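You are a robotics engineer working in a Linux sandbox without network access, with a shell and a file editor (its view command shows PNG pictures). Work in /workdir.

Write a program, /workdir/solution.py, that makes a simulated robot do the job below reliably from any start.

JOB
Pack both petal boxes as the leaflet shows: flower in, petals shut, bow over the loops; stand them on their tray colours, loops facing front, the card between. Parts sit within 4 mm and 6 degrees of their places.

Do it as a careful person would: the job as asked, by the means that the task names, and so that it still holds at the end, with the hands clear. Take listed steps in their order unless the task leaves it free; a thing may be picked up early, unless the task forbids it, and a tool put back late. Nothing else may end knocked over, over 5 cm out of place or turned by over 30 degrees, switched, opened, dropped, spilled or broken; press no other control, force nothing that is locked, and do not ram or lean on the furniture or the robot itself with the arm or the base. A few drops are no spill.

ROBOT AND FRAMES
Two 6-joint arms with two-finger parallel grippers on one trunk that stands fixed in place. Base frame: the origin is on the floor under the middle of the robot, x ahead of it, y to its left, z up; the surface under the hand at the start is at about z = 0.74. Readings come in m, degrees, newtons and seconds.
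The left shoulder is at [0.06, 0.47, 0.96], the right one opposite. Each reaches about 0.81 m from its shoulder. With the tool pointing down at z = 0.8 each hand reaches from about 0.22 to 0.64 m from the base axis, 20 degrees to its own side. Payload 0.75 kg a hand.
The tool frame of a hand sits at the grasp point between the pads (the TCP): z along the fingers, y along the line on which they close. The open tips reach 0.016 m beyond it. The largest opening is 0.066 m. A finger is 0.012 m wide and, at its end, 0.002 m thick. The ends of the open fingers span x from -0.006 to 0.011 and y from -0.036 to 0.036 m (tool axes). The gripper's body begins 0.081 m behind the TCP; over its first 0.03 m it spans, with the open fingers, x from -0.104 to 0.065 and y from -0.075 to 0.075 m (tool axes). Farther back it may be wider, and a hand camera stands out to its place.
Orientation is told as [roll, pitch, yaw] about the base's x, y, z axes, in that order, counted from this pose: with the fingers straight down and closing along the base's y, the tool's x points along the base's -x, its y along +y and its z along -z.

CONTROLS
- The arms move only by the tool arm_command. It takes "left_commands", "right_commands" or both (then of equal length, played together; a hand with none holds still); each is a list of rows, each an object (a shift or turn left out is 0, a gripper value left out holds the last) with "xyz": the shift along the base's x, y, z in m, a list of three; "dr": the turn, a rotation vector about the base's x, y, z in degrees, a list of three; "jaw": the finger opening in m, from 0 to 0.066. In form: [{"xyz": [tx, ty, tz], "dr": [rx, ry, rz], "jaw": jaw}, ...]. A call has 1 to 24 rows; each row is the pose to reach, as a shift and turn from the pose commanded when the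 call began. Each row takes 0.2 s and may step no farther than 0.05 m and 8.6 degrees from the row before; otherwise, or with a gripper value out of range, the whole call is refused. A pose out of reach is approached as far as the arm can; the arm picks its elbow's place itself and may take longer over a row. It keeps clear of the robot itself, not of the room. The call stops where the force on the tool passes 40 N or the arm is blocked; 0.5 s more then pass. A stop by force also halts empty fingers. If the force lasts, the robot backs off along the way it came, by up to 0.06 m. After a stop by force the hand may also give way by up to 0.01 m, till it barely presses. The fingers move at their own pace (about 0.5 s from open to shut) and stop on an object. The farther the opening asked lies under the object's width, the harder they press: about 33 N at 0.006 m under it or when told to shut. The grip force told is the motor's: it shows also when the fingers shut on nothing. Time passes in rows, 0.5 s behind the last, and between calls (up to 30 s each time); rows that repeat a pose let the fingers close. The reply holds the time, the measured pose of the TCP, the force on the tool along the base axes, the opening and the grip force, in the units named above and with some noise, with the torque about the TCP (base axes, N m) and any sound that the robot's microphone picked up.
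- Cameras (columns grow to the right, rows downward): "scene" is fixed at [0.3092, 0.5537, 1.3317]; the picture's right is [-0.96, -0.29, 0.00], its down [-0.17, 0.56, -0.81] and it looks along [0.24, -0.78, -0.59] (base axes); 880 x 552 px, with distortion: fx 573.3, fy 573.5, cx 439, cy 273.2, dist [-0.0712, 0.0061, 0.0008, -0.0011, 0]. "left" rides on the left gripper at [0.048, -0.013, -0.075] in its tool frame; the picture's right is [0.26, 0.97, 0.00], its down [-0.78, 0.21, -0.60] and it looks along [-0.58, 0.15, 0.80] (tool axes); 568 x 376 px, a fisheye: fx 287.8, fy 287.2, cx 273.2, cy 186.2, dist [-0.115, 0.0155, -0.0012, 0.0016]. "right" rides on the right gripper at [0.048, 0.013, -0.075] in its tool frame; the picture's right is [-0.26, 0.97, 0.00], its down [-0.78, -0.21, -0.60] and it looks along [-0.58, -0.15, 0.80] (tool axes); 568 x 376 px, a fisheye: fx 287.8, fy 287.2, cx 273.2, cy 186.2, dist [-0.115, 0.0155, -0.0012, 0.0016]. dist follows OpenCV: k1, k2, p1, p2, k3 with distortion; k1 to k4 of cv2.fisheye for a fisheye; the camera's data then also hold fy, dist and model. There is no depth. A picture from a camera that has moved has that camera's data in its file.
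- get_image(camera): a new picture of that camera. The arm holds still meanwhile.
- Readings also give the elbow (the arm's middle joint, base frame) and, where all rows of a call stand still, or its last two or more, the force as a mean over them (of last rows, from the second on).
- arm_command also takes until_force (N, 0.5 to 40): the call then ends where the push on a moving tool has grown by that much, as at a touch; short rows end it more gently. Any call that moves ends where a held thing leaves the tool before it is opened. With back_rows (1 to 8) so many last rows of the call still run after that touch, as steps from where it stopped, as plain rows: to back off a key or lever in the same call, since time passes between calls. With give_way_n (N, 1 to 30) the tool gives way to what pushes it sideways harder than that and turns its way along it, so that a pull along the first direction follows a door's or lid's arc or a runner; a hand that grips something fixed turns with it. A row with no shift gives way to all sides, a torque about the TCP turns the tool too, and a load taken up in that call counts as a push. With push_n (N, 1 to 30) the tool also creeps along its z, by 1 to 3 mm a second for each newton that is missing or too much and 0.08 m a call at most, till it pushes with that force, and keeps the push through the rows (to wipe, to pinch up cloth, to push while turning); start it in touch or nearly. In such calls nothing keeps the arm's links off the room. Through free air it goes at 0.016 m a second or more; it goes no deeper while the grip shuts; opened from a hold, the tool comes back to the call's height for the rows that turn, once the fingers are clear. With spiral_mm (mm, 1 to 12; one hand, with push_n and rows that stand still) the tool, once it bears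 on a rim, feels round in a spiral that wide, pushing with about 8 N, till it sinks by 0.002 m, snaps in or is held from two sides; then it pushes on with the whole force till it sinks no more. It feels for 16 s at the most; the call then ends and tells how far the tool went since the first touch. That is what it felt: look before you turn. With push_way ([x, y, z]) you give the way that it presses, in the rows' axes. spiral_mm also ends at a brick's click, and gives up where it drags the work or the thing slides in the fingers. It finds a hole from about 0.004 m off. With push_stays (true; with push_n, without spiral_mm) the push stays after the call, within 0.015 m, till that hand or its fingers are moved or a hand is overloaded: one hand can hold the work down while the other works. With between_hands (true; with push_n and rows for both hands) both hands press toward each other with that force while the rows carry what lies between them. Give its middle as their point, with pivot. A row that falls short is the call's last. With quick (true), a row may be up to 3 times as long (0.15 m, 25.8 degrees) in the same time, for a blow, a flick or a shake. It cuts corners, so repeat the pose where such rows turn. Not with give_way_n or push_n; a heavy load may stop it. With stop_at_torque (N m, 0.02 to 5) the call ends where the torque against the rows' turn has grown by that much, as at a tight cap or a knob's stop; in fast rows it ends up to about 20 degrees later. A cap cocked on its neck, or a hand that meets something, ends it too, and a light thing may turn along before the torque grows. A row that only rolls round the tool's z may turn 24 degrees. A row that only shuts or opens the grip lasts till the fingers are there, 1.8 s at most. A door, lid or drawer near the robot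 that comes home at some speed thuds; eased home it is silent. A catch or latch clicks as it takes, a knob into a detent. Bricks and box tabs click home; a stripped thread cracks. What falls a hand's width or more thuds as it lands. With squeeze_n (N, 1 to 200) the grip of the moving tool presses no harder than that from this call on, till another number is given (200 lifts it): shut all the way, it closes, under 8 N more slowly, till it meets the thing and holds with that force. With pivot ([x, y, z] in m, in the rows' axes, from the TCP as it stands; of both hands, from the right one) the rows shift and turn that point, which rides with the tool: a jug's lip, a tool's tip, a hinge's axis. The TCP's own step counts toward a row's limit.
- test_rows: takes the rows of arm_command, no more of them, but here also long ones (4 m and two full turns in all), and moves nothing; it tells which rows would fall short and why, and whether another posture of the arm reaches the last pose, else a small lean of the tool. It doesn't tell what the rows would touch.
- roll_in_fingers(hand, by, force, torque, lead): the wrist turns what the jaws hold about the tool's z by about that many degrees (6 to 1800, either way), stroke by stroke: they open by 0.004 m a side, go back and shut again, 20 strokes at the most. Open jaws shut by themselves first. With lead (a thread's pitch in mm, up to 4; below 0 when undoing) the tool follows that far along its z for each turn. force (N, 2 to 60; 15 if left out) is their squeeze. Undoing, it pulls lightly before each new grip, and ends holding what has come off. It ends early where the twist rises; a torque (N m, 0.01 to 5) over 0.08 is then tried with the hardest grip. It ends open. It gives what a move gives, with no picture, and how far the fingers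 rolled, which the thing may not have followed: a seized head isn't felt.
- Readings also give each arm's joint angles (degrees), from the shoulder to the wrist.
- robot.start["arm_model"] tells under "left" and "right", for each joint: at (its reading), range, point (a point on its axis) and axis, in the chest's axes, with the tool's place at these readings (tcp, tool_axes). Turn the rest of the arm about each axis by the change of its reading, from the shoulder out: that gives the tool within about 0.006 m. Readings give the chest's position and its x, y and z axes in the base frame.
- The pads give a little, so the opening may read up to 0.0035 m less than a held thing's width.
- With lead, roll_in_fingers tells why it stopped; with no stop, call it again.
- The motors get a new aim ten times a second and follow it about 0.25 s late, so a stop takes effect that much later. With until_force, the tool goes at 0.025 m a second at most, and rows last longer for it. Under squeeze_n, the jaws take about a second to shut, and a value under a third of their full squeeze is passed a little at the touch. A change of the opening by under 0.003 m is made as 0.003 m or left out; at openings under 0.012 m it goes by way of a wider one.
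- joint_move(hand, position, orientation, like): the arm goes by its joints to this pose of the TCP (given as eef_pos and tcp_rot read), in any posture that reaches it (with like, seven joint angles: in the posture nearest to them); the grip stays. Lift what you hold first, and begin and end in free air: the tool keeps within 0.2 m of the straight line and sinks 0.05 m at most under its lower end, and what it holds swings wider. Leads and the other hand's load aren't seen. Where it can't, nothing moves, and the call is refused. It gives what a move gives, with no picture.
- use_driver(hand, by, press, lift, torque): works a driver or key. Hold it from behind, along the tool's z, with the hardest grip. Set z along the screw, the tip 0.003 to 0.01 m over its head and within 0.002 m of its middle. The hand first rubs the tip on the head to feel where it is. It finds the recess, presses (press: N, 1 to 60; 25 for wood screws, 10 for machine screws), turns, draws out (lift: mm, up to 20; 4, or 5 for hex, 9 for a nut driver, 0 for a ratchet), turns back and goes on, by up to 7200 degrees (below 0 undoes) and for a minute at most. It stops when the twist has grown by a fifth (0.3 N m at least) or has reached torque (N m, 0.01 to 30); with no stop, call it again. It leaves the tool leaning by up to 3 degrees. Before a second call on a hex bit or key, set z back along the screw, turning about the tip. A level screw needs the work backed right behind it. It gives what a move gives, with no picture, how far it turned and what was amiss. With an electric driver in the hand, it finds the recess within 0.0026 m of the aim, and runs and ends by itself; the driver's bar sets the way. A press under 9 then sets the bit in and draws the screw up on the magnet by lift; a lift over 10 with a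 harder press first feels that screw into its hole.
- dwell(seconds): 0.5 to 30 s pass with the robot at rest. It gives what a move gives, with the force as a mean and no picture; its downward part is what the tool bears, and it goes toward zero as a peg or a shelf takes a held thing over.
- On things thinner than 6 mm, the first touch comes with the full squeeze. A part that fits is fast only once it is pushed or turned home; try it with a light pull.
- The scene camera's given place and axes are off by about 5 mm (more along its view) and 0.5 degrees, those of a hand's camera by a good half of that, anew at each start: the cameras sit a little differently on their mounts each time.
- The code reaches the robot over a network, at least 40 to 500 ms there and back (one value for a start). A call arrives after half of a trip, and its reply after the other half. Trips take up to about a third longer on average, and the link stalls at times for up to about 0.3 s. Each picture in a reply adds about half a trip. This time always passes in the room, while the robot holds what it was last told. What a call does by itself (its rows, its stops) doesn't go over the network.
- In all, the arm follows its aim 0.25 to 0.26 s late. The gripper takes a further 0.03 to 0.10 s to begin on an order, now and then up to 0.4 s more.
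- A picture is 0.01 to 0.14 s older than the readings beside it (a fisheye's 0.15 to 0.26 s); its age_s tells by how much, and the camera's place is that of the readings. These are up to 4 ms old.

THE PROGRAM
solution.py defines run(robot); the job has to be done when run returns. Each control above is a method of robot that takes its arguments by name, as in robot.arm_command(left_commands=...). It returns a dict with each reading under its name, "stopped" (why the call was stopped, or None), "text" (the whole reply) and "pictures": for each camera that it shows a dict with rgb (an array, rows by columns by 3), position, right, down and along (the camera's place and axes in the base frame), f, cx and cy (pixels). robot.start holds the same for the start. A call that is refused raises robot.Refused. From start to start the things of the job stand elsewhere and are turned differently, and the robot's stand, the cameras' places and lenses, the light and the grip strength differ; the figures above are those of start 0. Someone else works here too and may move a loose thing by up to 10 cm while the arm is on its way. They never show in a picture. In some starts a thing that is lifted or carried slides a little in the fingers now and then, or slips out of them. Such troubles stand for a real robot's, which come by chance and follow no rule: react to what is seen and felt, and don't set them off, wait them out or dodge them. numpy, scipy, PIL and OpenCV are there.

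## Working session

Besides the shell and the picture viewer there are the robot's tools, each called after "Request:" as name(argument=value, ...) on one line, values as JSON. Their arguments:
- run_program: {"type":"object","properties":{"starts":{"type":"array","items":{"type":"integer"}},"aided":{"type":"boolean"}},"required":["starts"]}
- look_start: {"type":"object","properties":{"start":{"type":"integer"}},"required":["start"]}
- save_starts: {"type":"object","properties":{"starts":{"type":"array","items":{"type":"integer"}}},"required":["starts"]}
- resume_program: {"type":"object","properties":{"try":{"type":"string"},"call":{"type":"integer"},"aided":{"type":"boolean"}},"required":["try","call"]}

Start 0 reads:
time_s: 0.0
left_eef_pos: [0.3501, 0.0386, 0.9874]
left_tcp_rot: [0.9, 0.6, -0.3]
left_wrist_force: [0.8, -0.1, 0.6]
left_moment: [-0.02, -0.04, -0.01]
left_gripper_width: 0.0659
left_finger_force: 0.1
left_joint angles: [56.1, 35.9, 0.0, 50.4, 0.0, 94.7, 55.8]
left_elbow: [0.185, 0.2839, 1.1681]
right_eef_pos: [0.3749, -0.3647, 1.0102]
right_tcp_rot: [-0.2, 0.7, 0.1]
right_wrist_force: [0.7, -0.5, 0.3]
right_moment: [-0.02, 0.05, 0.0]
right_gripper_width: 0.0659
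right_finger_force: 0.0
right_joint angles: [18.5, -3.8, 0.0, 104.0, 0.1, 80.5, 18.3]
right_elbow: [0.098, -0.4571, 1.2632]
chest position: [-0.0, 0.0001, 0.96]
chest axes: [[1.0, 0.0, 0.0], [0.0, 1.0, 0.0], [0.0, 0.0, 1.0]]
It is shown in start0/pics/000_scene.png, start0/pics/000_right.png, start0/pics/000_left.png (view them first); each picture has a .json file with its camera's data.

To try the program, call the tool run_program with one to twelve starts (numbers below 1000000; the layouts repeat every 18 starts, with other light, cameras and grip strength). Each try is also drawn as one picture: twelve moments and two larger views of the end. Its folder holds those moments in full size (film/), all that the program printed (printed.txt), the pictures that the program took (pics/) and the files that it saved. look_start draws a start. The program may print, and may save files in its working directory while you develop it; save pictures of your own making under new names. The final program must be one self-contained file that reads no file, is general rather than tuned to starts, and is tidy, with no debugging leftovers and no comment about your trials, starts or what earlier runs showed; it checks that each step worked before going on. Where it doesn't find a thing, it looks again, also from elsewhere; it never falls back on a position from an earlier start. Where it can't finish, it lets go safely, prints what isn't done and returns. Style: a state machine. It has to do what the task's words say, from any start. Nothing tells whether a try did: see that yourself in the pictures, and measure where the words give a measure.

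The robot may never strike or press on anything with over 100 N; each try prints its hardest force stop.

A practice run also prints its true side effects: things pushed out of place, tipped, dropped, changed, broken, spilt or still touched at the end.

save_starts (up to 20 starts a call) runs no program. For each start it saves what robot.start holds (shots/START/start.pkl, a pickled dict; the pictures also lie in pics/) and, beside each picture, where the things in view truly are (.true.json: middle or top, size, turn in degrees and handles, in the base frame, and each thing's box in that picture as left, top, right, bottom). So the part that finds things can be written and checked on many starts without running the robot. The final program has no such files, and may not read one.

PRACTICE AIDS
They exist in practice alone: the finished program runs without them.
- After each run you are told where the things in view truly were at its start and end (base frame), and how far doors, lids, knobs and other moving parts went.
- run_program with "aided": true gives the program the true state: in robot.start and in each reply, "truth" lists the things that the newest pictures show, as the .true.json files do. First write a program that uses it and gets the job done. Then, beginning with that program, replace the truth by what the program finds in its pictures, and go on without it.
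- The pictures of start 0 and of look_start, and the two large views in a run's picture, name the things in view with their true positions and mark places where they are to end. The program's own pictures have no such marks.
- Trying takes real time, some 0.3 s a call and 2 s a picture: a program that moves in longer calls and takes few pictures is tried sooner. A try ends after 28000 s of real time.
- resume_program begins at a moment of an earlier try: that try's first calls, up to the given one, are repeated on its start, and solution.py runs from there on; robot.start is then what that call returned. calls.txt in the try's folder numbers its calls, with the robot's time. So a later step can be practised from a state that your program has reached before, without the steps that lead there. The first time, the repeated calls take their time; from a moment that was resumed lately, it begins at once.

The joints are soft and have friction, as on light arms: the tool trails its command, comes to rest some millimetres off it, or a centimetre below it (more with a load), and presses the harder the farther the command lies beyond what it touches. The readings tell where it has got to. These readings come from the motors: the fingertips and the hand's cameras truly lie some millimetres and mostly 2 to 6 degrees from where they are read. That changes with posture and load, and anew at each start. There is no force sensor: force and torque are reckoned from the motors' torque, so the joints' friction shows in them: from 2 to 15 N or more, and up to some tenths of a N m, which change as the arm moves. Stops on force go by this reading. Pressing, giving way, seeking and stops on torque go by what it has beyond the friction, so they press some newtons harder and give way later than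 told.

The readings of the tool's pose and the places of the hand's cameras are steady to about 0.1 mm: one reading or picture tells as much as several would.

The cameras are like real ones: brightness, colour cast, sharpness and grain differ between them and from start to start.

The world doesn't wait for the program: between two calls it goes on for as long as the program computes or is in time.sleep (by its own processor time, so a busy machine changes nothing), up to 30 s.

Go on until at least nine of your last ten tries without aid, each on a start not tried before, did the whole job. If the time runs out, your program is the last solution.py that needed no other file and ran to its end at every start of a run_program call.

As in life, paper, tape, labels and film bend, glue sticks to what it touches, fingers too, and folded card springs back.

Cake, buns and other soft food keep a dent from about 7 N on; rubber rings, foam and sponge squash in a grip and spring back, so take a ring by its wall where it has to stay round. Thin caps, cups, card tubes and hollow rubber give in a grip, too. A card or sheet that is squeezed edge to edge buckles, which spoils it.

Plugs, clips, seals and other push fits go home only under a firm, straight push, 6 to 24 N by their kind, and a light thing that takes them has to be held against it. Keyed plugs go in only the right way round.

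```bash
cd /workdir; ls -laR . | head -50; cat start0/pics/*.json; nproc; free -g; python3 -c "import cv2, scipy, numpy; print(cv2.__version__, scipy.__version__, numpy.__version__)"
```

```text
.:
total 16
drwxr-xr-x  4 agent agent 4096 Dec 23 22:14 .
drwxr-xr-x 22 root  root  4096 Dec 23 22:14 ..
drwxr-xr-x  2 agent agent 4096 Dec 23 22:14 pics
drwxr-xr-x  3 agent agent 4096 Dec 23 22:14 start0

./pics:
total 8
drwxr-xr-x 2 agent agent 4096 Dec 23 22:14 .
drwxr-xr-x 4 agent agent 4096 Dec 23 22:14 ..

./start0:
total 12
drwxr-xr-x 3 agent agent 4096 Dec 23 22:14 .
drwxr-xr-x 4 agent agent 4096 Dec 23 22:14 ..
drwxr-xr-x 2 agent agent 4096 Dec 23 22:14 pics

./start0/pics:
total 1332
drwxr-xr-x 2 agent agent   4096 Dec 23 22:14 .
drwxr-xr-x 3 agent agent   4096 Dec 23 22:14 ..
-rw-r--r-- 1 agent agent    274 Jan  1  1970 000_left.json
-rw-r--r-- 1 agent agent 338666 Jan  1  1970 000_left.png
-rw-r--r-- 1 agent agent    277 Jan  1  1970 000_right.json
-rw-r--r-- 1 agent agent 318859 Jan  1  1970 000_right.png
-rw-r--r-- 1 agent agent    278 Jan  1  1970 000_scene.json
-rw-r--r-- 1 agent agent 682621 Jan  1  1970 000_scene.png
{"position": [0.3029, 0.0246, 1.0625], "right": [-0.2517, 0.9677, 0.0165], "down": [0.7828, 0.1935, 0.5914], "along": [0.5692, 0.1617, -0.8062], "f": 287.8, "cx": 273.2, "cy": 186.2, "fy": 287.2, "dist": [-0.115, 0.0155, -0.0012, 0.0016], "model": "fisheye", "age_s": 0.196}{"position": [0.3279, -0.3515, 1.0856], "right": [0.2536, 0.9673, -0.0072], "down": [0.7839, -0.2011, 0.5874], "along": [0.5668, -0.1546, -0.8092], "f": 287.8, "cx": 273.2, "cy": 186.2, "fy": 287.2, "dist": [-0.115, 0.0155, -0.0012, 0.0016], "model": "fisheye", "age_s": 0.197}{"position": [0.3092, 0.5537, 1.3317], "right": [-0.9559, -0.2937, 0.0], "down": [-0.1719, 0.5594, -0.8109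], "along": [0.2382, -0.7751, -0.5852], "f": 573.3, "cx": 439.0, "cy": 273.2, "fy": 573.5, "dist": [-0.0712, 0.0061, 0.0008, -0.0011, 0], "model": "radial", "age_s": 0.023}2
               total        used        free      shared  buff/cache   available
Mem:               3           0           3           0           0           3
Swap:              0           0           0
4.12.0 1.16.1 2.3.5
```

View /workdir/start0/pics/000_scene.png

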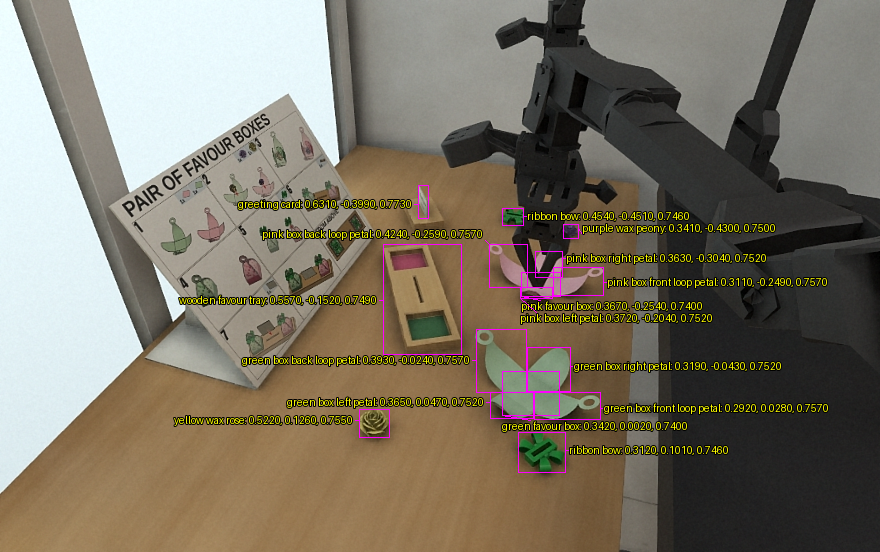

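View /workdir/start0/pics/000_right.png

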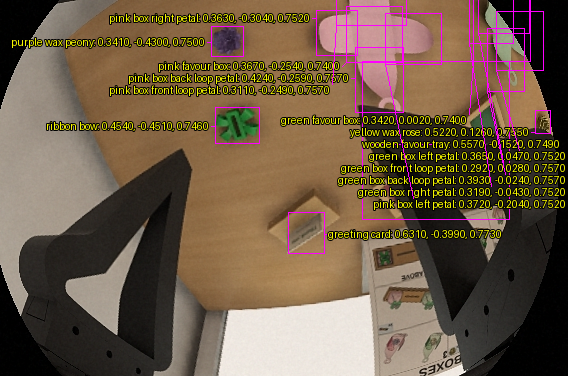

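View /workdir/start0/pics/000_left.png

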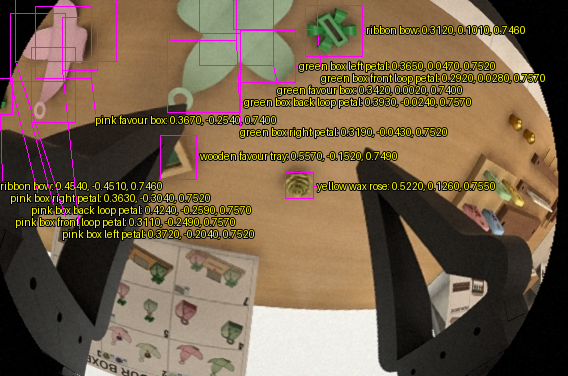

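Request:
save_starts(starts=[0,1,2,3,4,5,6,7,8,9,10,11,12,13,14,15,16,17])

```text
shots/0: start.pkl, pics/000_scene.true.json, pics/000_right.true.json, pics/000_left.true.json
shots/1: start.pkl, pics/000_scene.true.json, pics/000_right.true.json, pics/000_left.true.json
shots/2: start.pkl, pics/000_scene.true.json, pics/000_right.true.json, pics/000_left.true.json
shots/3: start.pkl, pics/000_scene.true.json, pics/000_right.true.json, pics/000_left.true.json
shots/4: start.pkl, pics/000_scene.true.json, pics/000_right.true.json, pics/000_left.true.json
shots/5: start.pkl, pics/000_scene.true.json, pics/000_right.true.json, pics/000_left.true.json
shots/6: start.pkl, pics/000_scene.true.json, pics/000_right.true.json, pics/000_left.true.json
shots/7: start.pkl, pics/000_scene.true.json, pics/000_right.true.json, pics/000_left.true.json
shots/8: start.pkl, pics/000_scene.true.json, pics/000_right.true.json, pics/000_left.true.json
shots/9: start.pkl, pics/000_scene.true.json, pics/000_right.true.json, pics/000_left.true.json
shots/10: start.pkl, pics/000_scene.true.json, pics/000_right.true.json, pics/000_left.true.json
shots/11: start.pkl, pics/000_scene.true.json, pics/000_right.true.json, pics/000_left.true.json
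shots/12: start.pkl, pics/000_scene.true.json, pics/000_right.true.json, pics/000_left.true.json
shots/13: start.pkl, pics/000_scene.true.json, pics/000_right.true.json, pics/000_left.true.json
shots/14: start.pkl, pics/000_scene.true.json, pics/000_right.true.json, pics/000_left.true.json
shots/15: start.pkl, pics/000_scene.true.json, pics/000_right.true.json, pics/000_left.true.json
shots/16: start.pkl, pics/000_scene.true.json, pics/000_right.true.json, pics/000_left.true.json
shots/17: start.pkl, pics/000_scene.true.json, pics/000_right.true.json, pics/000_left.true.json
```

```bash
cd /workdir; ls -R shots/0; cat shots/0/pics/000_scene.true.json; python3 -c "
import pickle
d=pickle.load(open('shots/0/start.pkl','rb'))
for k,v in d.items():
    if k=='pictures':
        for c,p in v.items(): print(c,{a:(b if a!='rgb' else b.shape) for a,b in p.items()})
    else: print(k,':',v)
"
```

```text
shots/0:
pics
start.pkl

shots/0/pics:
000_left.json
000_left.png
000_left.true.json
000_right.json
000_right.png
000_right.true.json
000_scene.json
000_scene.png
000_scene.true.json
{"time_s": 0.0, "things": [{"name": "wooden favour tray", "centre": [0.557, -0.152, 0.749], "size": [0.265, 0.082, 0.018], "yaw": -61.0, "tilt": 0, "foot_top_z": [0.74, 0.758], "box": [383, 244, 461, 354]}, {"name": "green favour box", "centre": [0.342, 0.002, 0.74], "size": [0.056, 0.056, 0.001], "yaw": -27.0, "tilt": 0, "foot_top_z": [0.74, 0.741], "box": [502, 371, 559, 415]}, {"name": "yellow wax rose", "centre": [0.522, 0.126, 0.755], "size": [0.038, 0.037, 0.03], "yaw": 118.0, "tilt": 0, "foot_top_z": [0.74, 0.77], "box": [359, 409, 389, 437]}, {"name": "ribbon bow", "centre": [0.312, 0.101, 0.746], "size": [0.055, 0.042, 0.013], "yaw": 142.0, "tilt": 0, "foot_top_z": [0.74, 0.753], "box": [518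, 432, 565, 472]}, {"name": "pink favour box", "centre": [0.367, -0.254, 0.74], "size": [0.056, 0.056, 0.001], "yaw": -5.0, "tilt": 0, "foot_top_z": [0.74, 0.741], "box": [521, 272, 560, 296]}, {"name": "purple wax peony", "centre": [0.341, -0.43, 0.75], "size": [0.038, 0.037, 0.02], "yaw": 173.0, "tilt": 0, "foot_top_z": [0.74, 0.76], "box": [563, 224, 578, 238]}, {"name": "ribbon bow", "centre": [0.454, -0.451, 0.746], "size": [0.055, 0.042, 0.013], "yaw": 91.0, "tilt": 0, "foot_top_z": [0.74, 0.753], "box": [502, 208, 523, 225]}, {"name": "greeting card", "centre": [0.631, -0.399, 0.773], "size": [0.07, 0.001, 0.05], "yaw": -58.0, "tilt": 0, "foot_top_z": [0.748, 0.798], "box": [418, 185, 428, 218]}, {"name": "green box left petal", "centre": [0.365, 0.047, 0.752], "handles": [[0.374, 0.063, 0.764]], "moves": "turns", "axis": [-0.89, 0.46, 0.0], "pivot": [0.355, 0.027, 0.741], "now": 72.0, "shut_open": [0.0, 70.0], "box": [490, 392, 533, 418]}, {"name": "green box front loop petal", "centre": [0.292, 0.028, 0.757], "handles": [[0.281, 0.033, 0.763]], "moves": "turns", "axis": [-0.46, -0.89, 0.0], "pivot": [0.317, 0.015, 0.741], "now": 72.0, "shut_open": [0.0, 70.0], "box": [534, 392, 600, 419]}, {"name": "green box back loop petal", "centre": [0.393, -0.024, 0.757], "handles": [[0.404, -0.03, 0.763]], "moves": "turns", "axis": [0.46, 0.89, 0.0], "pivot": [0.367, -0.011, 0.741], "now": 72.0, "shut_open": [0.0, 70.0], "box": [476, 329, 526, 392]}, {"name": "green box right petal", "centre": [0.319, -0.043, 0.752], "handles": [[0.311, -0.059, 0.764]], "moves": "turns", "axis": [0.89, -0.46, 0.0], "pivot": [0.33, -0.023, 0.741], "now": 72.0, "shut_open": [0.0, 70.0], "box": [527, 347, 570, 391]}, {"name": "pink box right petal", "centre": [0.363, -0.304, 0.752], "handles":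 [[0.361, -0.322, 0.764]], "moves": "turns", "axis": [1.0, -0.09, 0.0], "pivot": [0.365, -0.282, 0.741], "now": 72.0, "shut_open": [0.0, 70.0], "box": [535, 251, 562, 277]}, {"name": "pink box back loop petal", "centre": [0.424, -0.259, 0.757], "handles": [[0.436, -0.26, 0.763]], "moves": "turns", "axis": [0.09, 1.0, 0.0], "pivot": [0.395, -0.257, 0.741], "now": 72.0, "shut_open": [0.0, 70.0], "box": [489, 244, 527, 287]}, {"name": "pink box front loop petal", "centre": [0.311, -0.249, 0.757], "handles": [[0.299, -0.248, 0.763]], "moves": "turns", "axis": [-0.09, -1.0, 0.0], "pivot": [0.339, -0.251, 0.741], "now": 72.0, "shut_open": [0.0, 70.0], "box": [553, 267, 603, 295]}, {"name": "pink box left petal", "centre": [0.372, -0.204, 0.752], "handles": [[0.373, -0.186, 0.764]], "moves": "turns", "axis": [-1.0, 0.09, 0.0], "pivot": [0.37, -0.226, 0.741], "now": 72.0, "shut_open": [0.0, 70.0], "box": [520, 287, 552, 298]}]}stopped : None
text : time_s: 0.0
left_eef_pos: [0.3501, 0.0386, 0.9874]
left_tcp_rot: [0.9, 0.6, -0.3]
left_wrist_force: [0.8, -0.1, 0.6]
left_moment: [-0.02, -0.04, -0.01]
left_gripper_width: 0.0659
left_finger_force: 0.1
left_joint angles: [56.1, 35.9, 0.0, 50.4, 0.0, 94.7, 55.8]
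left_elbow: [0.185, 0.2839, 1.1681]
right_eef_pos: [0.3749, -0.3647, 1.0102]
right_tcp_rot: [-0.2, 0.7, 0.1]
right_wrist_force: [0.7, -0.5, 0.3]
right_moment: [-0.02, 0.05, 0.0]
right_gripper_width: 0.0659
right_finger_force: 0.0
right_joint angles: [18.5, -3.8, 0.0, 104.0, 0.1, 80.5, 18.3]
right_elbow: [0.098, -0.4571, 1.2632]
chest position: [-0.0, 0.0001, 0.96]
chest axes: [[1.0, 0.0, 0.0], [0.0, 1.0, 0.0], [0.0, 0.0, 1.0]]
time_s : 0.0
left_eef_pos : [0.3501, 0.0386, 0.9874]
left_tcp_rot : [0.9, 0.6, -0.3]
left_wrist_force : [0.8, -0.1, 0.6]
left_moment : [-0.02, -0.04, -0.01]
left_gripper_width : 0.0659
left_finger_force : 0.1
left_joint angles : [56.1, 35.9, 0.0, 50.4, 0.0, 94.7, 55.8]
left_elbow : [0.185, 0.2839, 1.1681]
right_eef_pos : [0.3749, -0.3647, 1.0102]
right_tcp_rot : [-0.2, 0.7, 0.1]
right_wrist_force : [0.7, -0.5, 0.3]
right_moment : [-0.02, 0.05, 0.0]
right_gripper_width : 0.0659
right_finger_force : 0.0
right_joint angles : [18.5, -3.8, 0.0, 104.0, 0.1, 80.5, 18.3]
right_elbow : [0.098, -0.4571, 1.2632]
chest position : [-0.0, 0.0001, 0.96]
chest axes : [[1.0, 0.0, 0.0], [0.0, 1.0, 0.0], [0.0, 0.0, 1.0]]
scene {'position': array([0.3092, 0.5537, 1.3317]), 'right': array([-0.9559, -0.2937,  0.    ]), 'down': array([-0.1719,  0.5594, -0.8109]), 'along': array([ 0.2382, -0.7751, -0.5852]), 'f': 573.3, 'cx': 439.0, 'cy': 273.2, 'fy': 573.5, 'dist': array([-0.0712,  0.0061,  0.0008, -0.0011,  0.    ]), 'model': 'radial', 'age_s': 0.023, 'rgb': (552, 880, 3)}
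right {'position': array([ 0.3279, -0.3515,  1.0856]), 'right': array([ 0.2536,  0.9673, -0.0072]), 'down': array([ 0.7839, -0.2011,  0.5874]), 'along': array([ 0.5668, -0.1546, -0.8092]), 'f': 287.8, 'cx': 273.2, 'cy': 186.2, 'fy': 287.2, 'dist': array([-0.115 ,  0.0155, -0.0012,  0.0016]), 'model': 'fisheye', 'age_s': 0.197, 'rgb': (376, 568, 3)}
left {'position': array([0.3029, 0.0246, 1.0625]), 'right': array([-0.2517,  0.9677,  0.0165]), 'down': array([0.7828, 0.1935, 0.5914]), 'along': array([ 0.5692,  0.1617, -0.8062]), 'f': 287.8, 'cx': 273.2, 'cy': 186.2, 'fy': 287.2, 'dist': array([-0.115 ,  0.0155, -0.0012,  0.0016]), 'model': 'fisheye', 'age_s': 0.196, 'rgb': (376, 568, 3)}
arm_model : {'left': {'at': [56.09, 35.91, 0.0, 50.45, 0.03, 94.72, 55.78], 'range': [[-175.0, 175.0], [-104.0, 70.0], [0.0, 0.0], [2.0, 178.0], [-175.0, 175.0], [-105.0, 126.0], [-175.0, 175.0]], 'point': [[0.06, 0.47, -0.0481], [0.06, 0.47, 0.0], [0.06, 0.47, 0.0], [0.1851, 0.284, 0.2081], [0.2964, 0.1183, 0.2208], [0.3521, 0.0355, 0.2271], [0.351, 0.0371, 0.1224]], 'axis': [[0.0, 0.0, -1.0], [0.8299, 0.5579, 0.0], [0.0, 0.0, 0.0], [0.8299, 0.5579, 0.0], [-0.5568, 0.8282, -0.0635], [0.8299, 0.5579, -0.0005], [0.0109, -0.0154, 0.9998]], 'slides': [False, False, False, False, False, False, False], 'tcp': [0.35, 0.0386, 0.0274], 'tool_axes': [[-0.9999, 0.0045, 0.0102], [0.0047, 0.9999, 0.0154], [-0.0101, 0.0154, -0.9998]]}, 'right': {'at': [18.47, -3.79, 0.0, 104.03, 0.07, 80.54, 18.28], 'range': [[-175.0, 175.0], [-104.0, 70.0], [0.0, 0.0], [2.0, 178.0], [-175.0, 175.0], [-105.0, 126.0], [-175.0, 175.0]], 'point': [[0.06, -0.47, -0.048], [0.06, -0.47, 0.0], [0.06, -0.47, 0.0], [0.0976, -0.4575, 0.3033], [0.2842, -0.3951, 0.2677], [0.3776, -0.3639, 0.2499], [0.3762, -0.3643, 0.1452]], 'axis':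 [[0.0, 0.0, 1.0], [-0.3167, 0.9485, 0.0], [0.0, 0.0, 0.0], [-0.3167, 0.9485, 0.0], [0.9334, 0.3117, -0.1779], [-0.3165, 0.9486, 0.0012], [-0.0134, -0.0032, -0.9999]], 'slides': [False, False, False, False, False, False, False], 'tcp': [0.375, -0.3646, 0.0502], 'tool_axes': [[-0.9999, -0.0022, 0.0126], [-0.0022, 1.0, -0.0032], [-0.0126, -0.0032, -0.9999]]}}
```

```bash
cd /workdir; mkdir -p tmp; python3 -c "
import cv2, numpy as np
ims=[cv2.imread(f'shots/{i}/pics/000_scene.png') for i in range(18)]
for k in range(3):
    s=ims[k*6:(k+1)*6]
    g=np.vstack([np.hstack(s[i*2:i*2+2]) for i in range(3)])
    cv2.imwrite(f'tmp/scenes{k}.png',g)
"
```

```text
(no output)
```

View /workdir/tmp/scenes0.png

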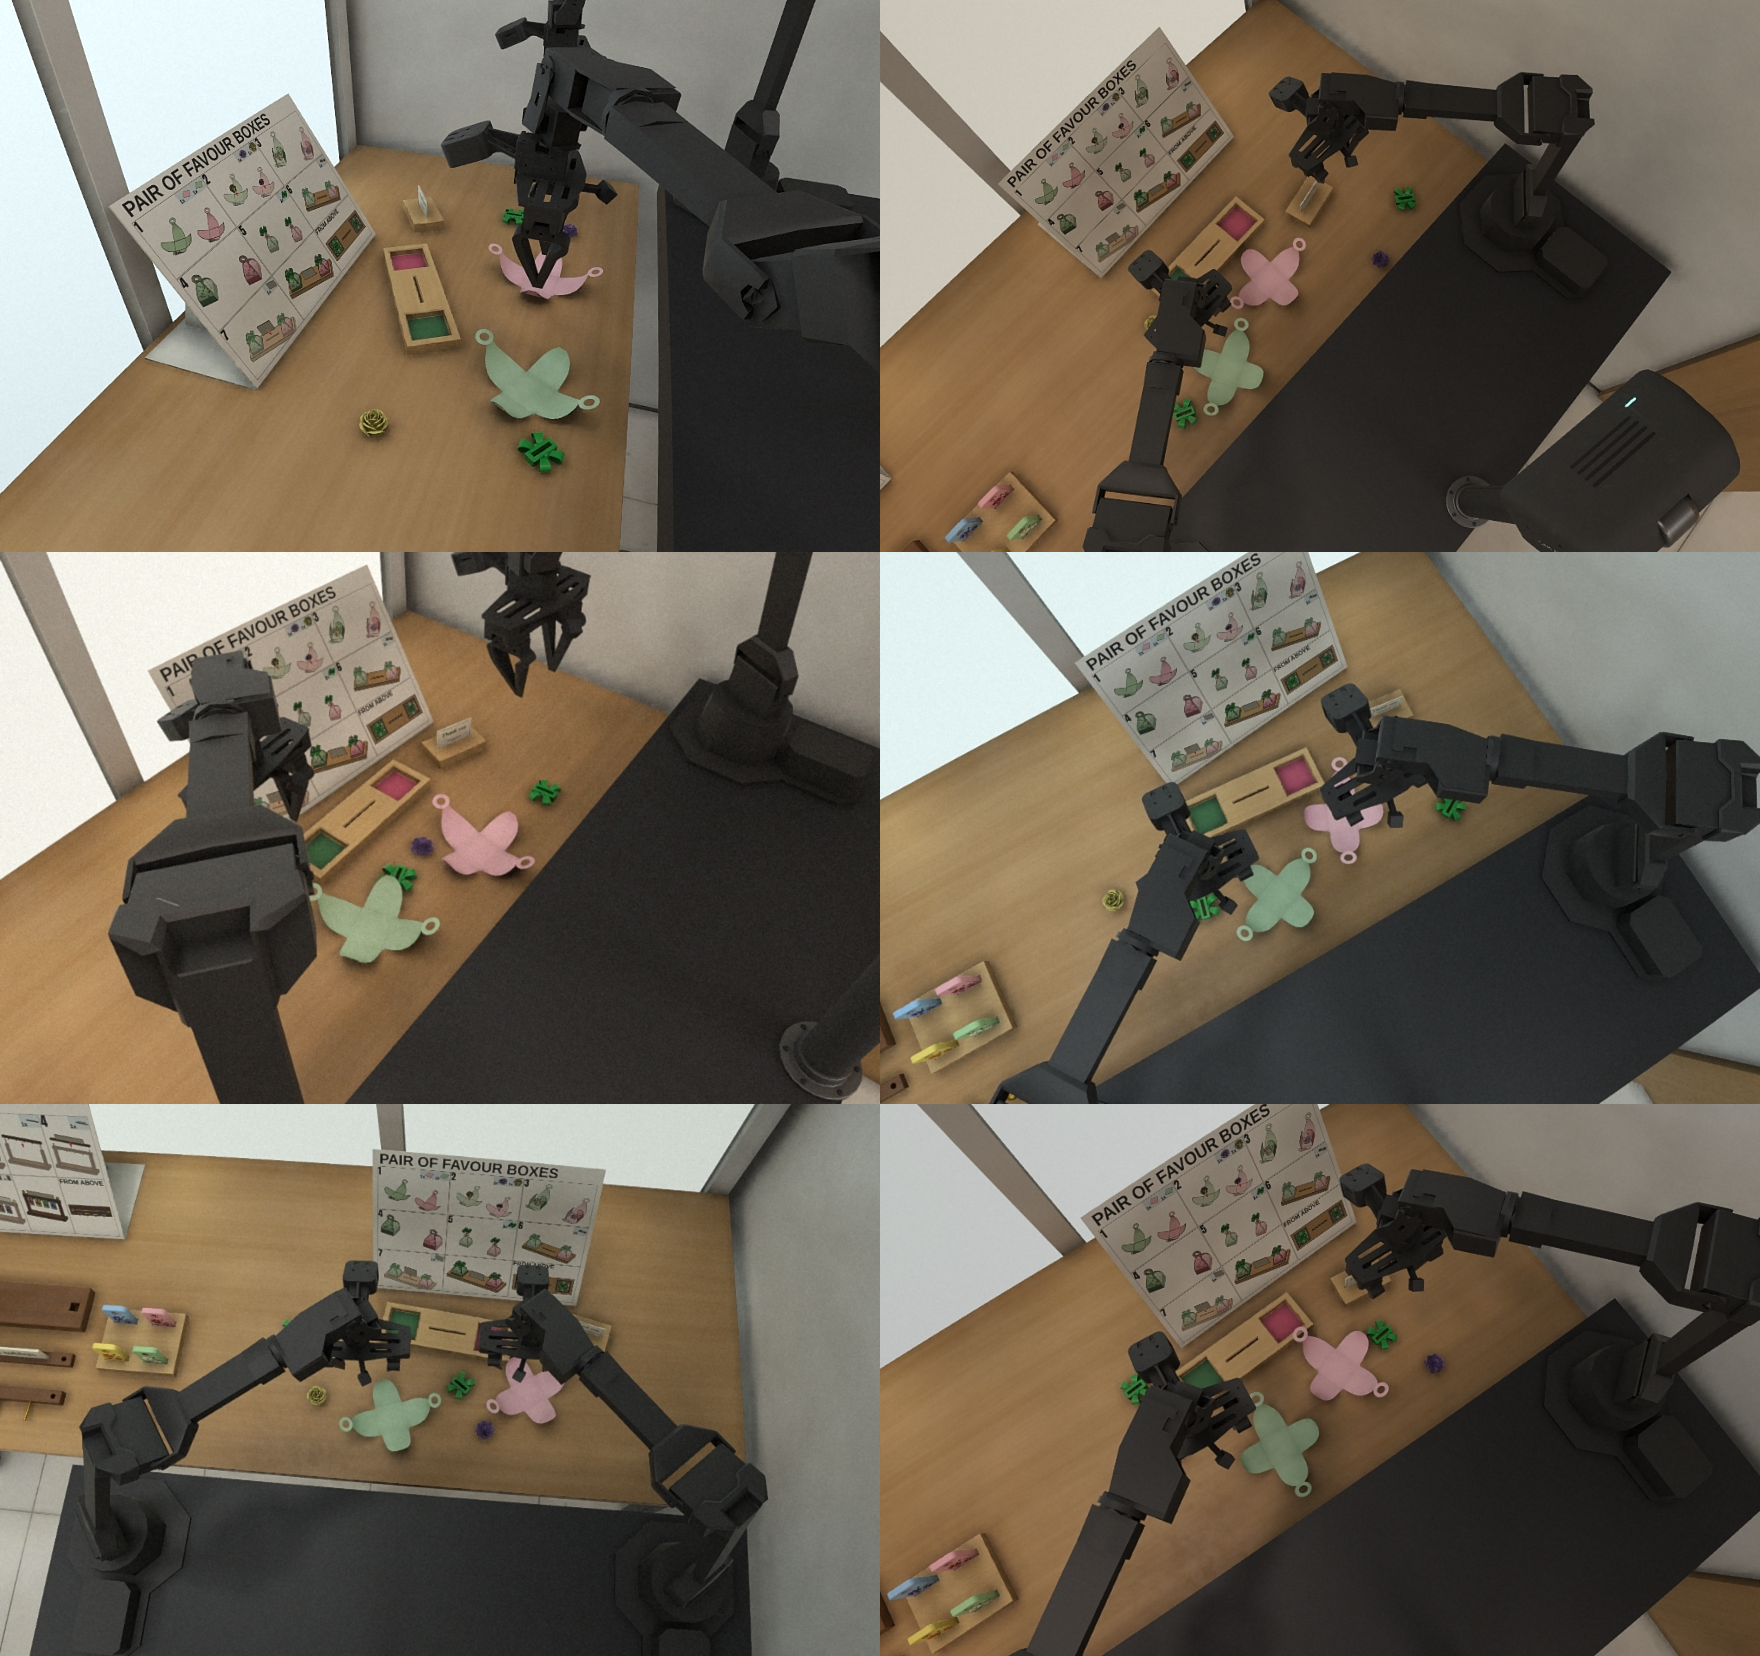

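```bash
cd /workdir; python3 -c "
import json,pickle,glob
for i in range(18):
    th={}
    for c in ['scene','left','right']:
        for t in json.load(open(f'shots/{i}/pics/000_{c}.true.json'))['things']:
            if 'size' in t: th[(t['name'],tuple(t['centre']))]=t
    d=pickle.load(open(f'shots/{i}/start.pkl','rb'))
    print('---',i,'L',d['left_eef_pos'],'R',d['right_eef_pos'],'cam',d['pictures']['scene']['position'],d['pictures']['scene']['f'], d['pictures']['left']['f'], d['pictures']['scene']['rgb'].shape, d['left_elbow'])
    print('   '+'; '.join(f\"{t['name'].replace('favour ','').replace('wax ','')} {t['centre'][0]:.3f},{t['centre'][1]:.3f},{t['foot_top_z'][0]:.3f} {t['yaw']:.0f}\" for k,t in sorted(th.items())))
"
```

```text
--- 0 L [0.3501, 0.0386, 0.9874] R [0.3749, -0.3647, 1.0102] cam [0.3092 0.5537 1.3317] 573.3 287.8 (552, 880, 3) [0.185, 0.2839, 1.1681]
   green box 0.342,0.002,0.740 -27; greeting card 0.631,-0.399,0.748 -58; pink box 0.367,-0.254,0.740 -5; purple peony 0.341,-0.430,0.740 173; ribbon bow 0.312,0.101,0.740 142; ribbon bow 0.454,-0.451,0.740 91; wooden tray 0.557,-0.152,0.740 -61; yellow rose 0.522,0.126,0.740 118
--- 1 L [0.3352, 0.1099, 0.982] R [0.3424, -0.2392, 1.0573] cam [0.0122 0.1684 2.1071] 696.5 287.8 (552, 880, 3) [0.1568, 0.343, 1.2208]
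   card holder 0.415,-0.261,0.740 -78; green box 0.292,0.112,0.740 114; greeting card 0.415,-0.261,0.748 -78; pink box 0.360,-0.079,0.740 -93; purple peony 0.218,-0.264,0.740 77; ribbon bow 0.267,-0.403,0.740 141; ribbon bow 0.297,0.232,0.740 -26; wooden tray 0.492,-0.032,0.740 -88; yellow rose 0.465,0.148,0.740 100
--- 2 L [0.4094, 0.1891, 0.9717] R [0.2626, -0.1203, 1.0706] cam [-0.0494  0.4812  1.5203] 663.4 287.8 (552, 880, 3) [0.1818, 0.3717, 1.2229]
   green box 0.342,0.115,0.740 18; greeting card 0.477,-0.262,0.748 -110; pink box 0.303,-0.093,0.740 171; purple peony 0.377,-0.043,0.740 18; ribbon bow 0.287,-0.260,0.740 -86; ribbon bow 0.369,0.027,0.740 -159; wooden tray 0.494,-0.030,0.740 -90; yellow rose 0.437,0.320,0.740 142
--- 3 L [0.3384, 0.0994, 0.9866] R [0.3165, -0.1565, 1.0401] cam [0.1626 0.0195 1.797 ] 585.2 287.8 (552, 880, 3) [0.161, 0.3359, 1.2158]
   green box 0.306,0.024,0.740 -69; greeting card 0.512,-0.321,0.748 -96; pink box 0.377,-0.151,0.740 -25; purple peony 0.427,-0.308,0.740 -86; ribbon bow 0.291,-0.333,0.740 29; ribbon bow 0.355,0.150,0.740 -103; wooden tray 0.494,-0.023,0.740 -95; yellow rose 0.447,0.285,0.740 -87
--- 4 L [0.3443, 0.075, 1.0404] R [0.3778, -0.1764, 0.9946] cam [-0.0047 -0.0676  2.0524] 696.5 287.8 (552, 880, 3) [0.1728, 0.3131, 1.197]
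   green box 0.335,0.046,0.740 -70; greeting card 0.541,-0.324,0.748 -104; pink box 0.408,-0.220,0.740 -58; purple peony 0.326,-0.136,0.740 133; ribbon bow 0.411,-0.083,0.740 -37; ribbon bow 0.503,0.259,0.740 -86; wooden tray 0.520,-0.048,0.740 -96; yellow rose 0.365,0.196,0.740 17
--- 5 L [0.3372, 0.103, 0.9814] R [0.385, -0.245, 0.98] cam [0.1643 0.034  1.6948] 540.5 287.8 (552, 880, 3) [0.1601, 0.338, 1.2169]
   card holder 0.479,-0.275,0.740 -95; green box 0.302,0.021,0.740 -6; greeting card 0.479,-0.275,0.748 -95; pink box 0.362,-0.145,0.740 -160; purple peony 0.271,-0.295,0.740 83; ribbon bow 0.370,-0.247,0.740 8; ribbon bow 0.537,0.184,0.740 5; wooden tray 0.487,-0.017,0.740 -86; yellow rose 0.399,0.183,0.740 -36
--- 6 L [0.3432, 0.0809, 1.0244] R [0.3559, -0.2169, 1.0507] cam [ 0.2479 -0.2942  1.7432] 696.5 287.8 (552, 880, 3) [0.169, 0.3201, 1.203]
   green box 0.378,0.114,0.740 -67; greeting card 0.622,-0.273,0.748 -97; pink box 0.310,-0.083,0.740 -105; purple peony 0.429,-0.343,0.740 62; ribbon bow 0.328,0.003,0.740 -176; ribbon bow 0.529,-0.287,0.740 -4; wooden tray 0.538,-0.063,0.740 -84; yellow rose 0.420,-0.038,0.740 -23
--- 7 L [0.3299, 0.1244, 1.015] R [0.3296, -0.1243, 1.0374] cam [-0.4326  0.5875  1.6102] 696.5 287.8 (552, 880, 3) [0.1479, 0.3581, 1.2311]
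   green box 0.397,0.125,0.740 -49; greeting card 0.491,-0.292,0.748 -113; pink box 0.311,-0.132,0.740 62; purple peony 0.399,-0.394,0.740 167; ribbon bow 0.323,0.310,0.740 -149; ribbon bow 0.406,-0.037,0.740 106; wooden tray 0.502,-0.042,0.740 -91; yellow rose 0.494,0.175,0.740 -58
--- 8 L [0.3323, 0.1186, 0.9837] R [0.3556, -0.2181, 1.0434] cam [-0.2654  0.7416  1.7343] 696.5 287.8 (552, 880, 3) [0.152, 0.3511, 1.226]
   card holder 0.520,-0.277,0.740 -76; green box 0.348,-0.223,0.740 -24; greeting card 0.520,-0.277,0.748 -76; pink box 0.381,-0.369,0.740 23; purple peony 0.434,-0.157,0.740 55; ribbon bow 0.367,-0.046,0.740 -70; ribbon bow 0.402,0.106,0.740 -96; wooden tray 0.557,-0.061,0.740 -94; yellow rose 0.252,0.259,0.740 107
--- 9 L [0.283, 0.0568, 1.0497] R [0.3795, -0.2997, 1.0014] cam [0.1887 0.5797 1.4781] 585.9 287.8 (552, 880, 3) [0.1432, 0.316, 1.211]
   card holder 0.519,-0.218,0.740 -95; green box 0.374,-0.015,0.740 61; greeting card 0.519,-0.218,0.748 -95; pink box 0.398,-0.227,0.740 99; purple peony 0.394,-0.398,0.740 -135; ribbon bow 0.259,-0.261,0.740 107; ribbon bow 0.438,0.282,0.740 169; wooden tray 0.510,-0.004,0.740 -80; yellow rose 0.258,0.172,0.740 -19
--- 10 L [0.2668, 0.1123, 1.0626] R [0.3115, -0.1659, 1.0649] cam [0.243  0.4504 1.6363] 481.2 287.8 (552, 880, 3) [0.1182, 0.369, 1.2432]
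   green box 0.410,0.061,0.740 -173; greeting card 0.652,-0.321,0.748 -62; pink box 0.413,-0.065,0.740 -145; purple peony 0.310,-0.331,0.740 143; ribbon bow 0.440,-0.406,0.740 143; ribbon bow 0.602,0.183,0.740 -80; wooden tray 0.572,-0.060,0.740 -103; yellow rose 0.477,0.335,0.740 -32
--- 11 L [0.3818, 0.1661, 0.9831] R [0.3236, -0.1408, 1.0246] cam [0.1551 0.6948 1.3879] 612.7 287.8 (552, 880, 3) [0.1689, 0.3679, 1.2271]
   green box 0.311,0.022,0.740 -178; greeting card 0.518,-0.306,0.748 -90; pink box 0.377,-0.188,0.740 -109; purple peony 0.497,-0.184,0.740 145; ribbon bow 0.307,0.285,0.740 158; ribbon bow 0.385,-0.343,0.740 -123; wooden tray 0.504,0.009,0.740 76; yellow rose 0.442,0.359,0.740 98
--- 12 L [0.3472, 0.0607, 1.0372] R [0.4423, -0.2471, 0.9875] cam [0.1884 0.7649 1.4351] 559.9 287.8 (552, 880, 3) [0.18, 0.2991, 1.184]
   card holder 0.461,-0.270,0.740 -85; green box 0.314,0.003,0.740 -26; greeting card 0.461,-0.270,0.748 -85; pink box 0.369,-0.118,0.740 -12; purple peony 0.614,-0.214,0.740 84; ribbon bow 0.326,-0.338,0.740 -126; ribbon bow 0.377,0.411,0.740 145; wooden tray 0.491,-0.019,0.740 -90; yellow rose 0.324,0.128,0.740 6
--- 13 L [0.3438, 0.0776, 0.9857] R [0.3653, -0.2013, 0.9787] cam [-0.7658  1.073   2.2847] 696.5 287.8 (552, 880, 3) [0.1702, 0.318, 1.2012]
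   card holder 0.433,-0.258,0.740 -92; green box 0.283,0.049,0.740 -90; greeting card 0.433,-0.258,0.748 -92; pink box 0.345,-0.138,0.740 -7; purple peony 0.262,-0.308,0.740 -2; ribbon bow 0.268,-0.214,0.740 -7; ribbon bow 0.311,0.233,0.740 119; wooden tray 0.473,-0.048,0.740 -81; yellow rose 0.554,0.172,0.740 83
--- 14 L [0.3322, 0.12, 0.9879] R [0.3403, -0.2424, 1.0636] cam [-0.3996  1.4897  2.1069] 696.5 287.8 (552, 880, 3) [0.152, 0.3519, 1.2272]
   green box 0.440,0.149,0.740 31; greeting card 0.521,-0.344,0.748 -87; pink box 0.288,-0.013,0.740 -28; purple peony 0.301,-0.204,0.740 71; ribbon bow 0.244,0.182,0.740 -108; ribbon bow 0.357,-0.400,0.740 -147; wooden tray 0.481,-0.052,0.740 -82; yellow rose 0.611,0.179,0.740 26
--- 15 L [0.3398, 0.0938, 1.0211] R [0.4658, -0.3107, 0.9862] cam [0.4018 0.5751 1.4756] 663.0 287.8 (552, 880, 3) [0.1631, 0.3318, 1.2131]
   card holder 0.584,-0.302,0.740 -111; green box 0.326,-0.006,0.740 -100; greeting card 0.584,-0.302,0.748 -111; pink box 0.463,-0.158,0.740 -157; purple peony 0.443,-0.294,0.740 -14; ribbon bow 0.352,-0.140,0.740 -84; ribbon bow 0.463,0.188,0.740 -11; wooden tray 0.594,-0.030,0.740 -90; yellow rose 0.476,-0.049,0.740 175
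--- 16 L [0.3789, 0.1735, 0.9755] R [0.3101, -0.1693, 1.0735] cam [0.0326 0.398  1.6278] 696.5 287.8 (552, 880, 3) [0.1651, 0.3719, 1.2301]
   green box 0.381,0.165,0.740 133; greeting card 0.661,-0.297,0.748 -116; pink box 0.374,-0.146,0.740 173; purple peony 0.516,-0.251,0.740 112; ribbon bow 0.291,-0.192,0.740 -21; ribbon bow 0.434,-0.061,0.740 64; wooden tray 0.584,0.024,0.740 -82; yellow rose 0.514,0.226,0.740 72
--- 17 L [0.3796, 0.1733, 0.9876] R [0.3931, -0.2385, 1.0305] cam [-0.0555  0.6014  1.9225] 696.5 287.8 (552, 880, 3) [0.1639, 0.3729, 1.2311]
   card holder 0.490,-0.323,0.740 -98; green box 0.397,0.310,0.740 -55; greeting card 0.490,-0.323,0.748 -98; pink box 0.360,-0.087,0.740 119; purple peony 0.344,-0.256,0.740 -165; ribbon bow 0.363,-0.183,0.740 -111; ribbon bow 0.388,0.012,0.740 -163; wooden tray 0.494,-0.040,0.740 -93; yellow rose 0.435,0.189,0.740 39
```

View /workdir/tmp/scenes1.png

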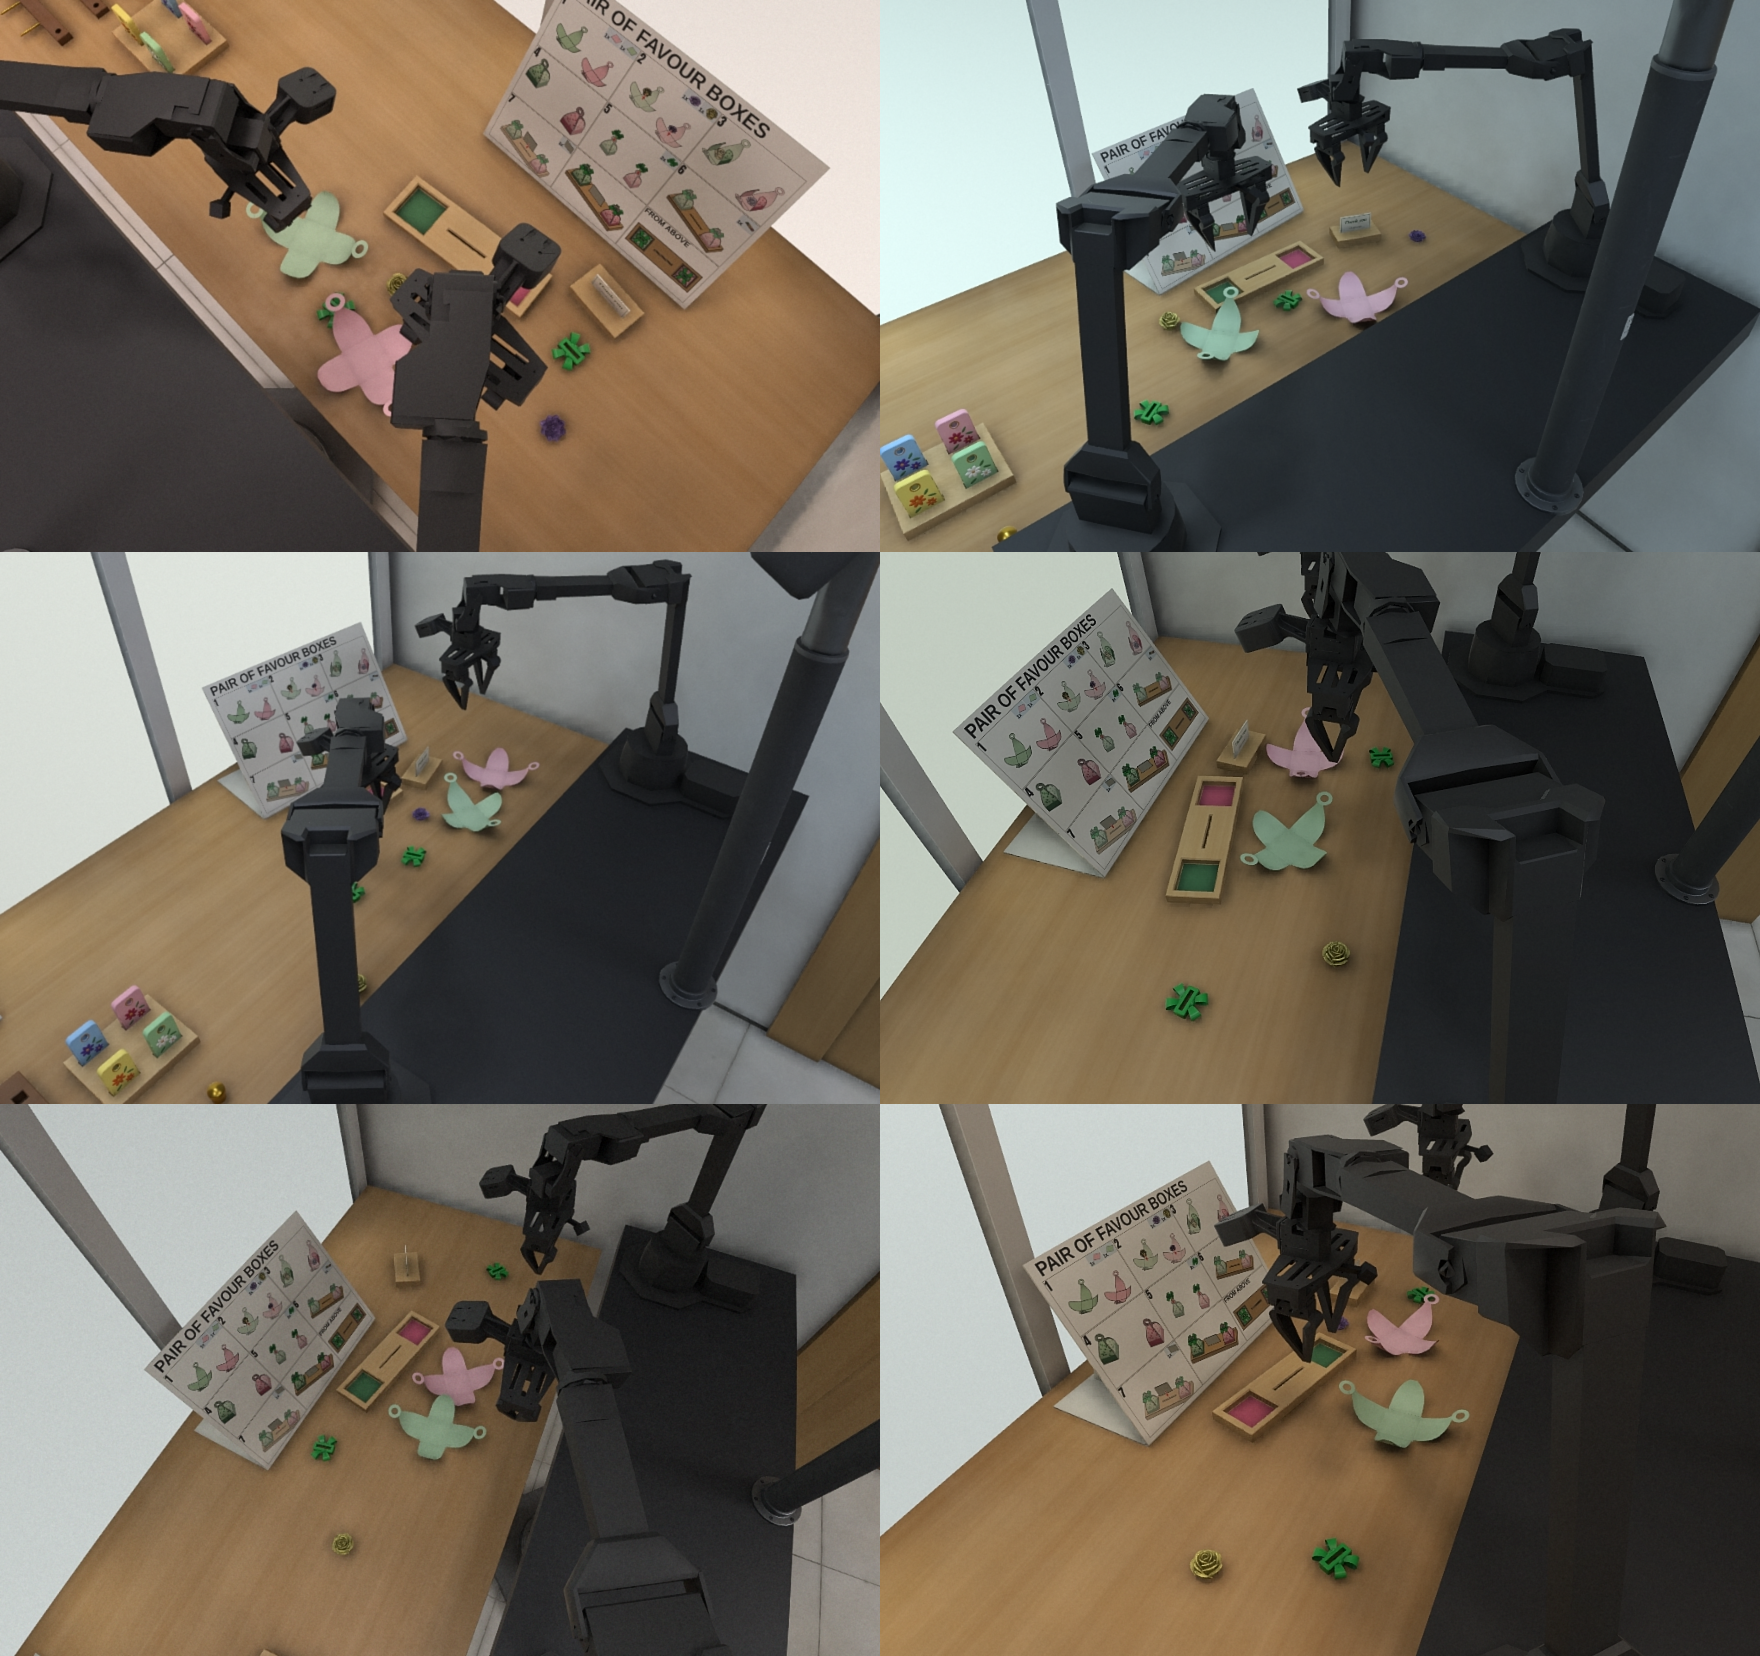

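```bash
cd /workdir; python3 -c "
import cv2, numpy as np
im=cv2.imread('shots/6/pics/000_scene.png')
src=np.float32([[560,-32],[829,168],[688,307],[485,133]])
W,H=1500,1150
M=cv2.getPerspectiveTransform(src,np.float32([[0,0],[W,0],[W,H],[0,H]]))
o=cv2.warpPerspective(im,M,(W,H),flags=cv2.INTER_CUBIC)
o=cv2.convertScaleAbs(o,alpha=1.5)
cv2.imwrite('tmp/leaf.png',o)
"
```

```text
(no output)
```

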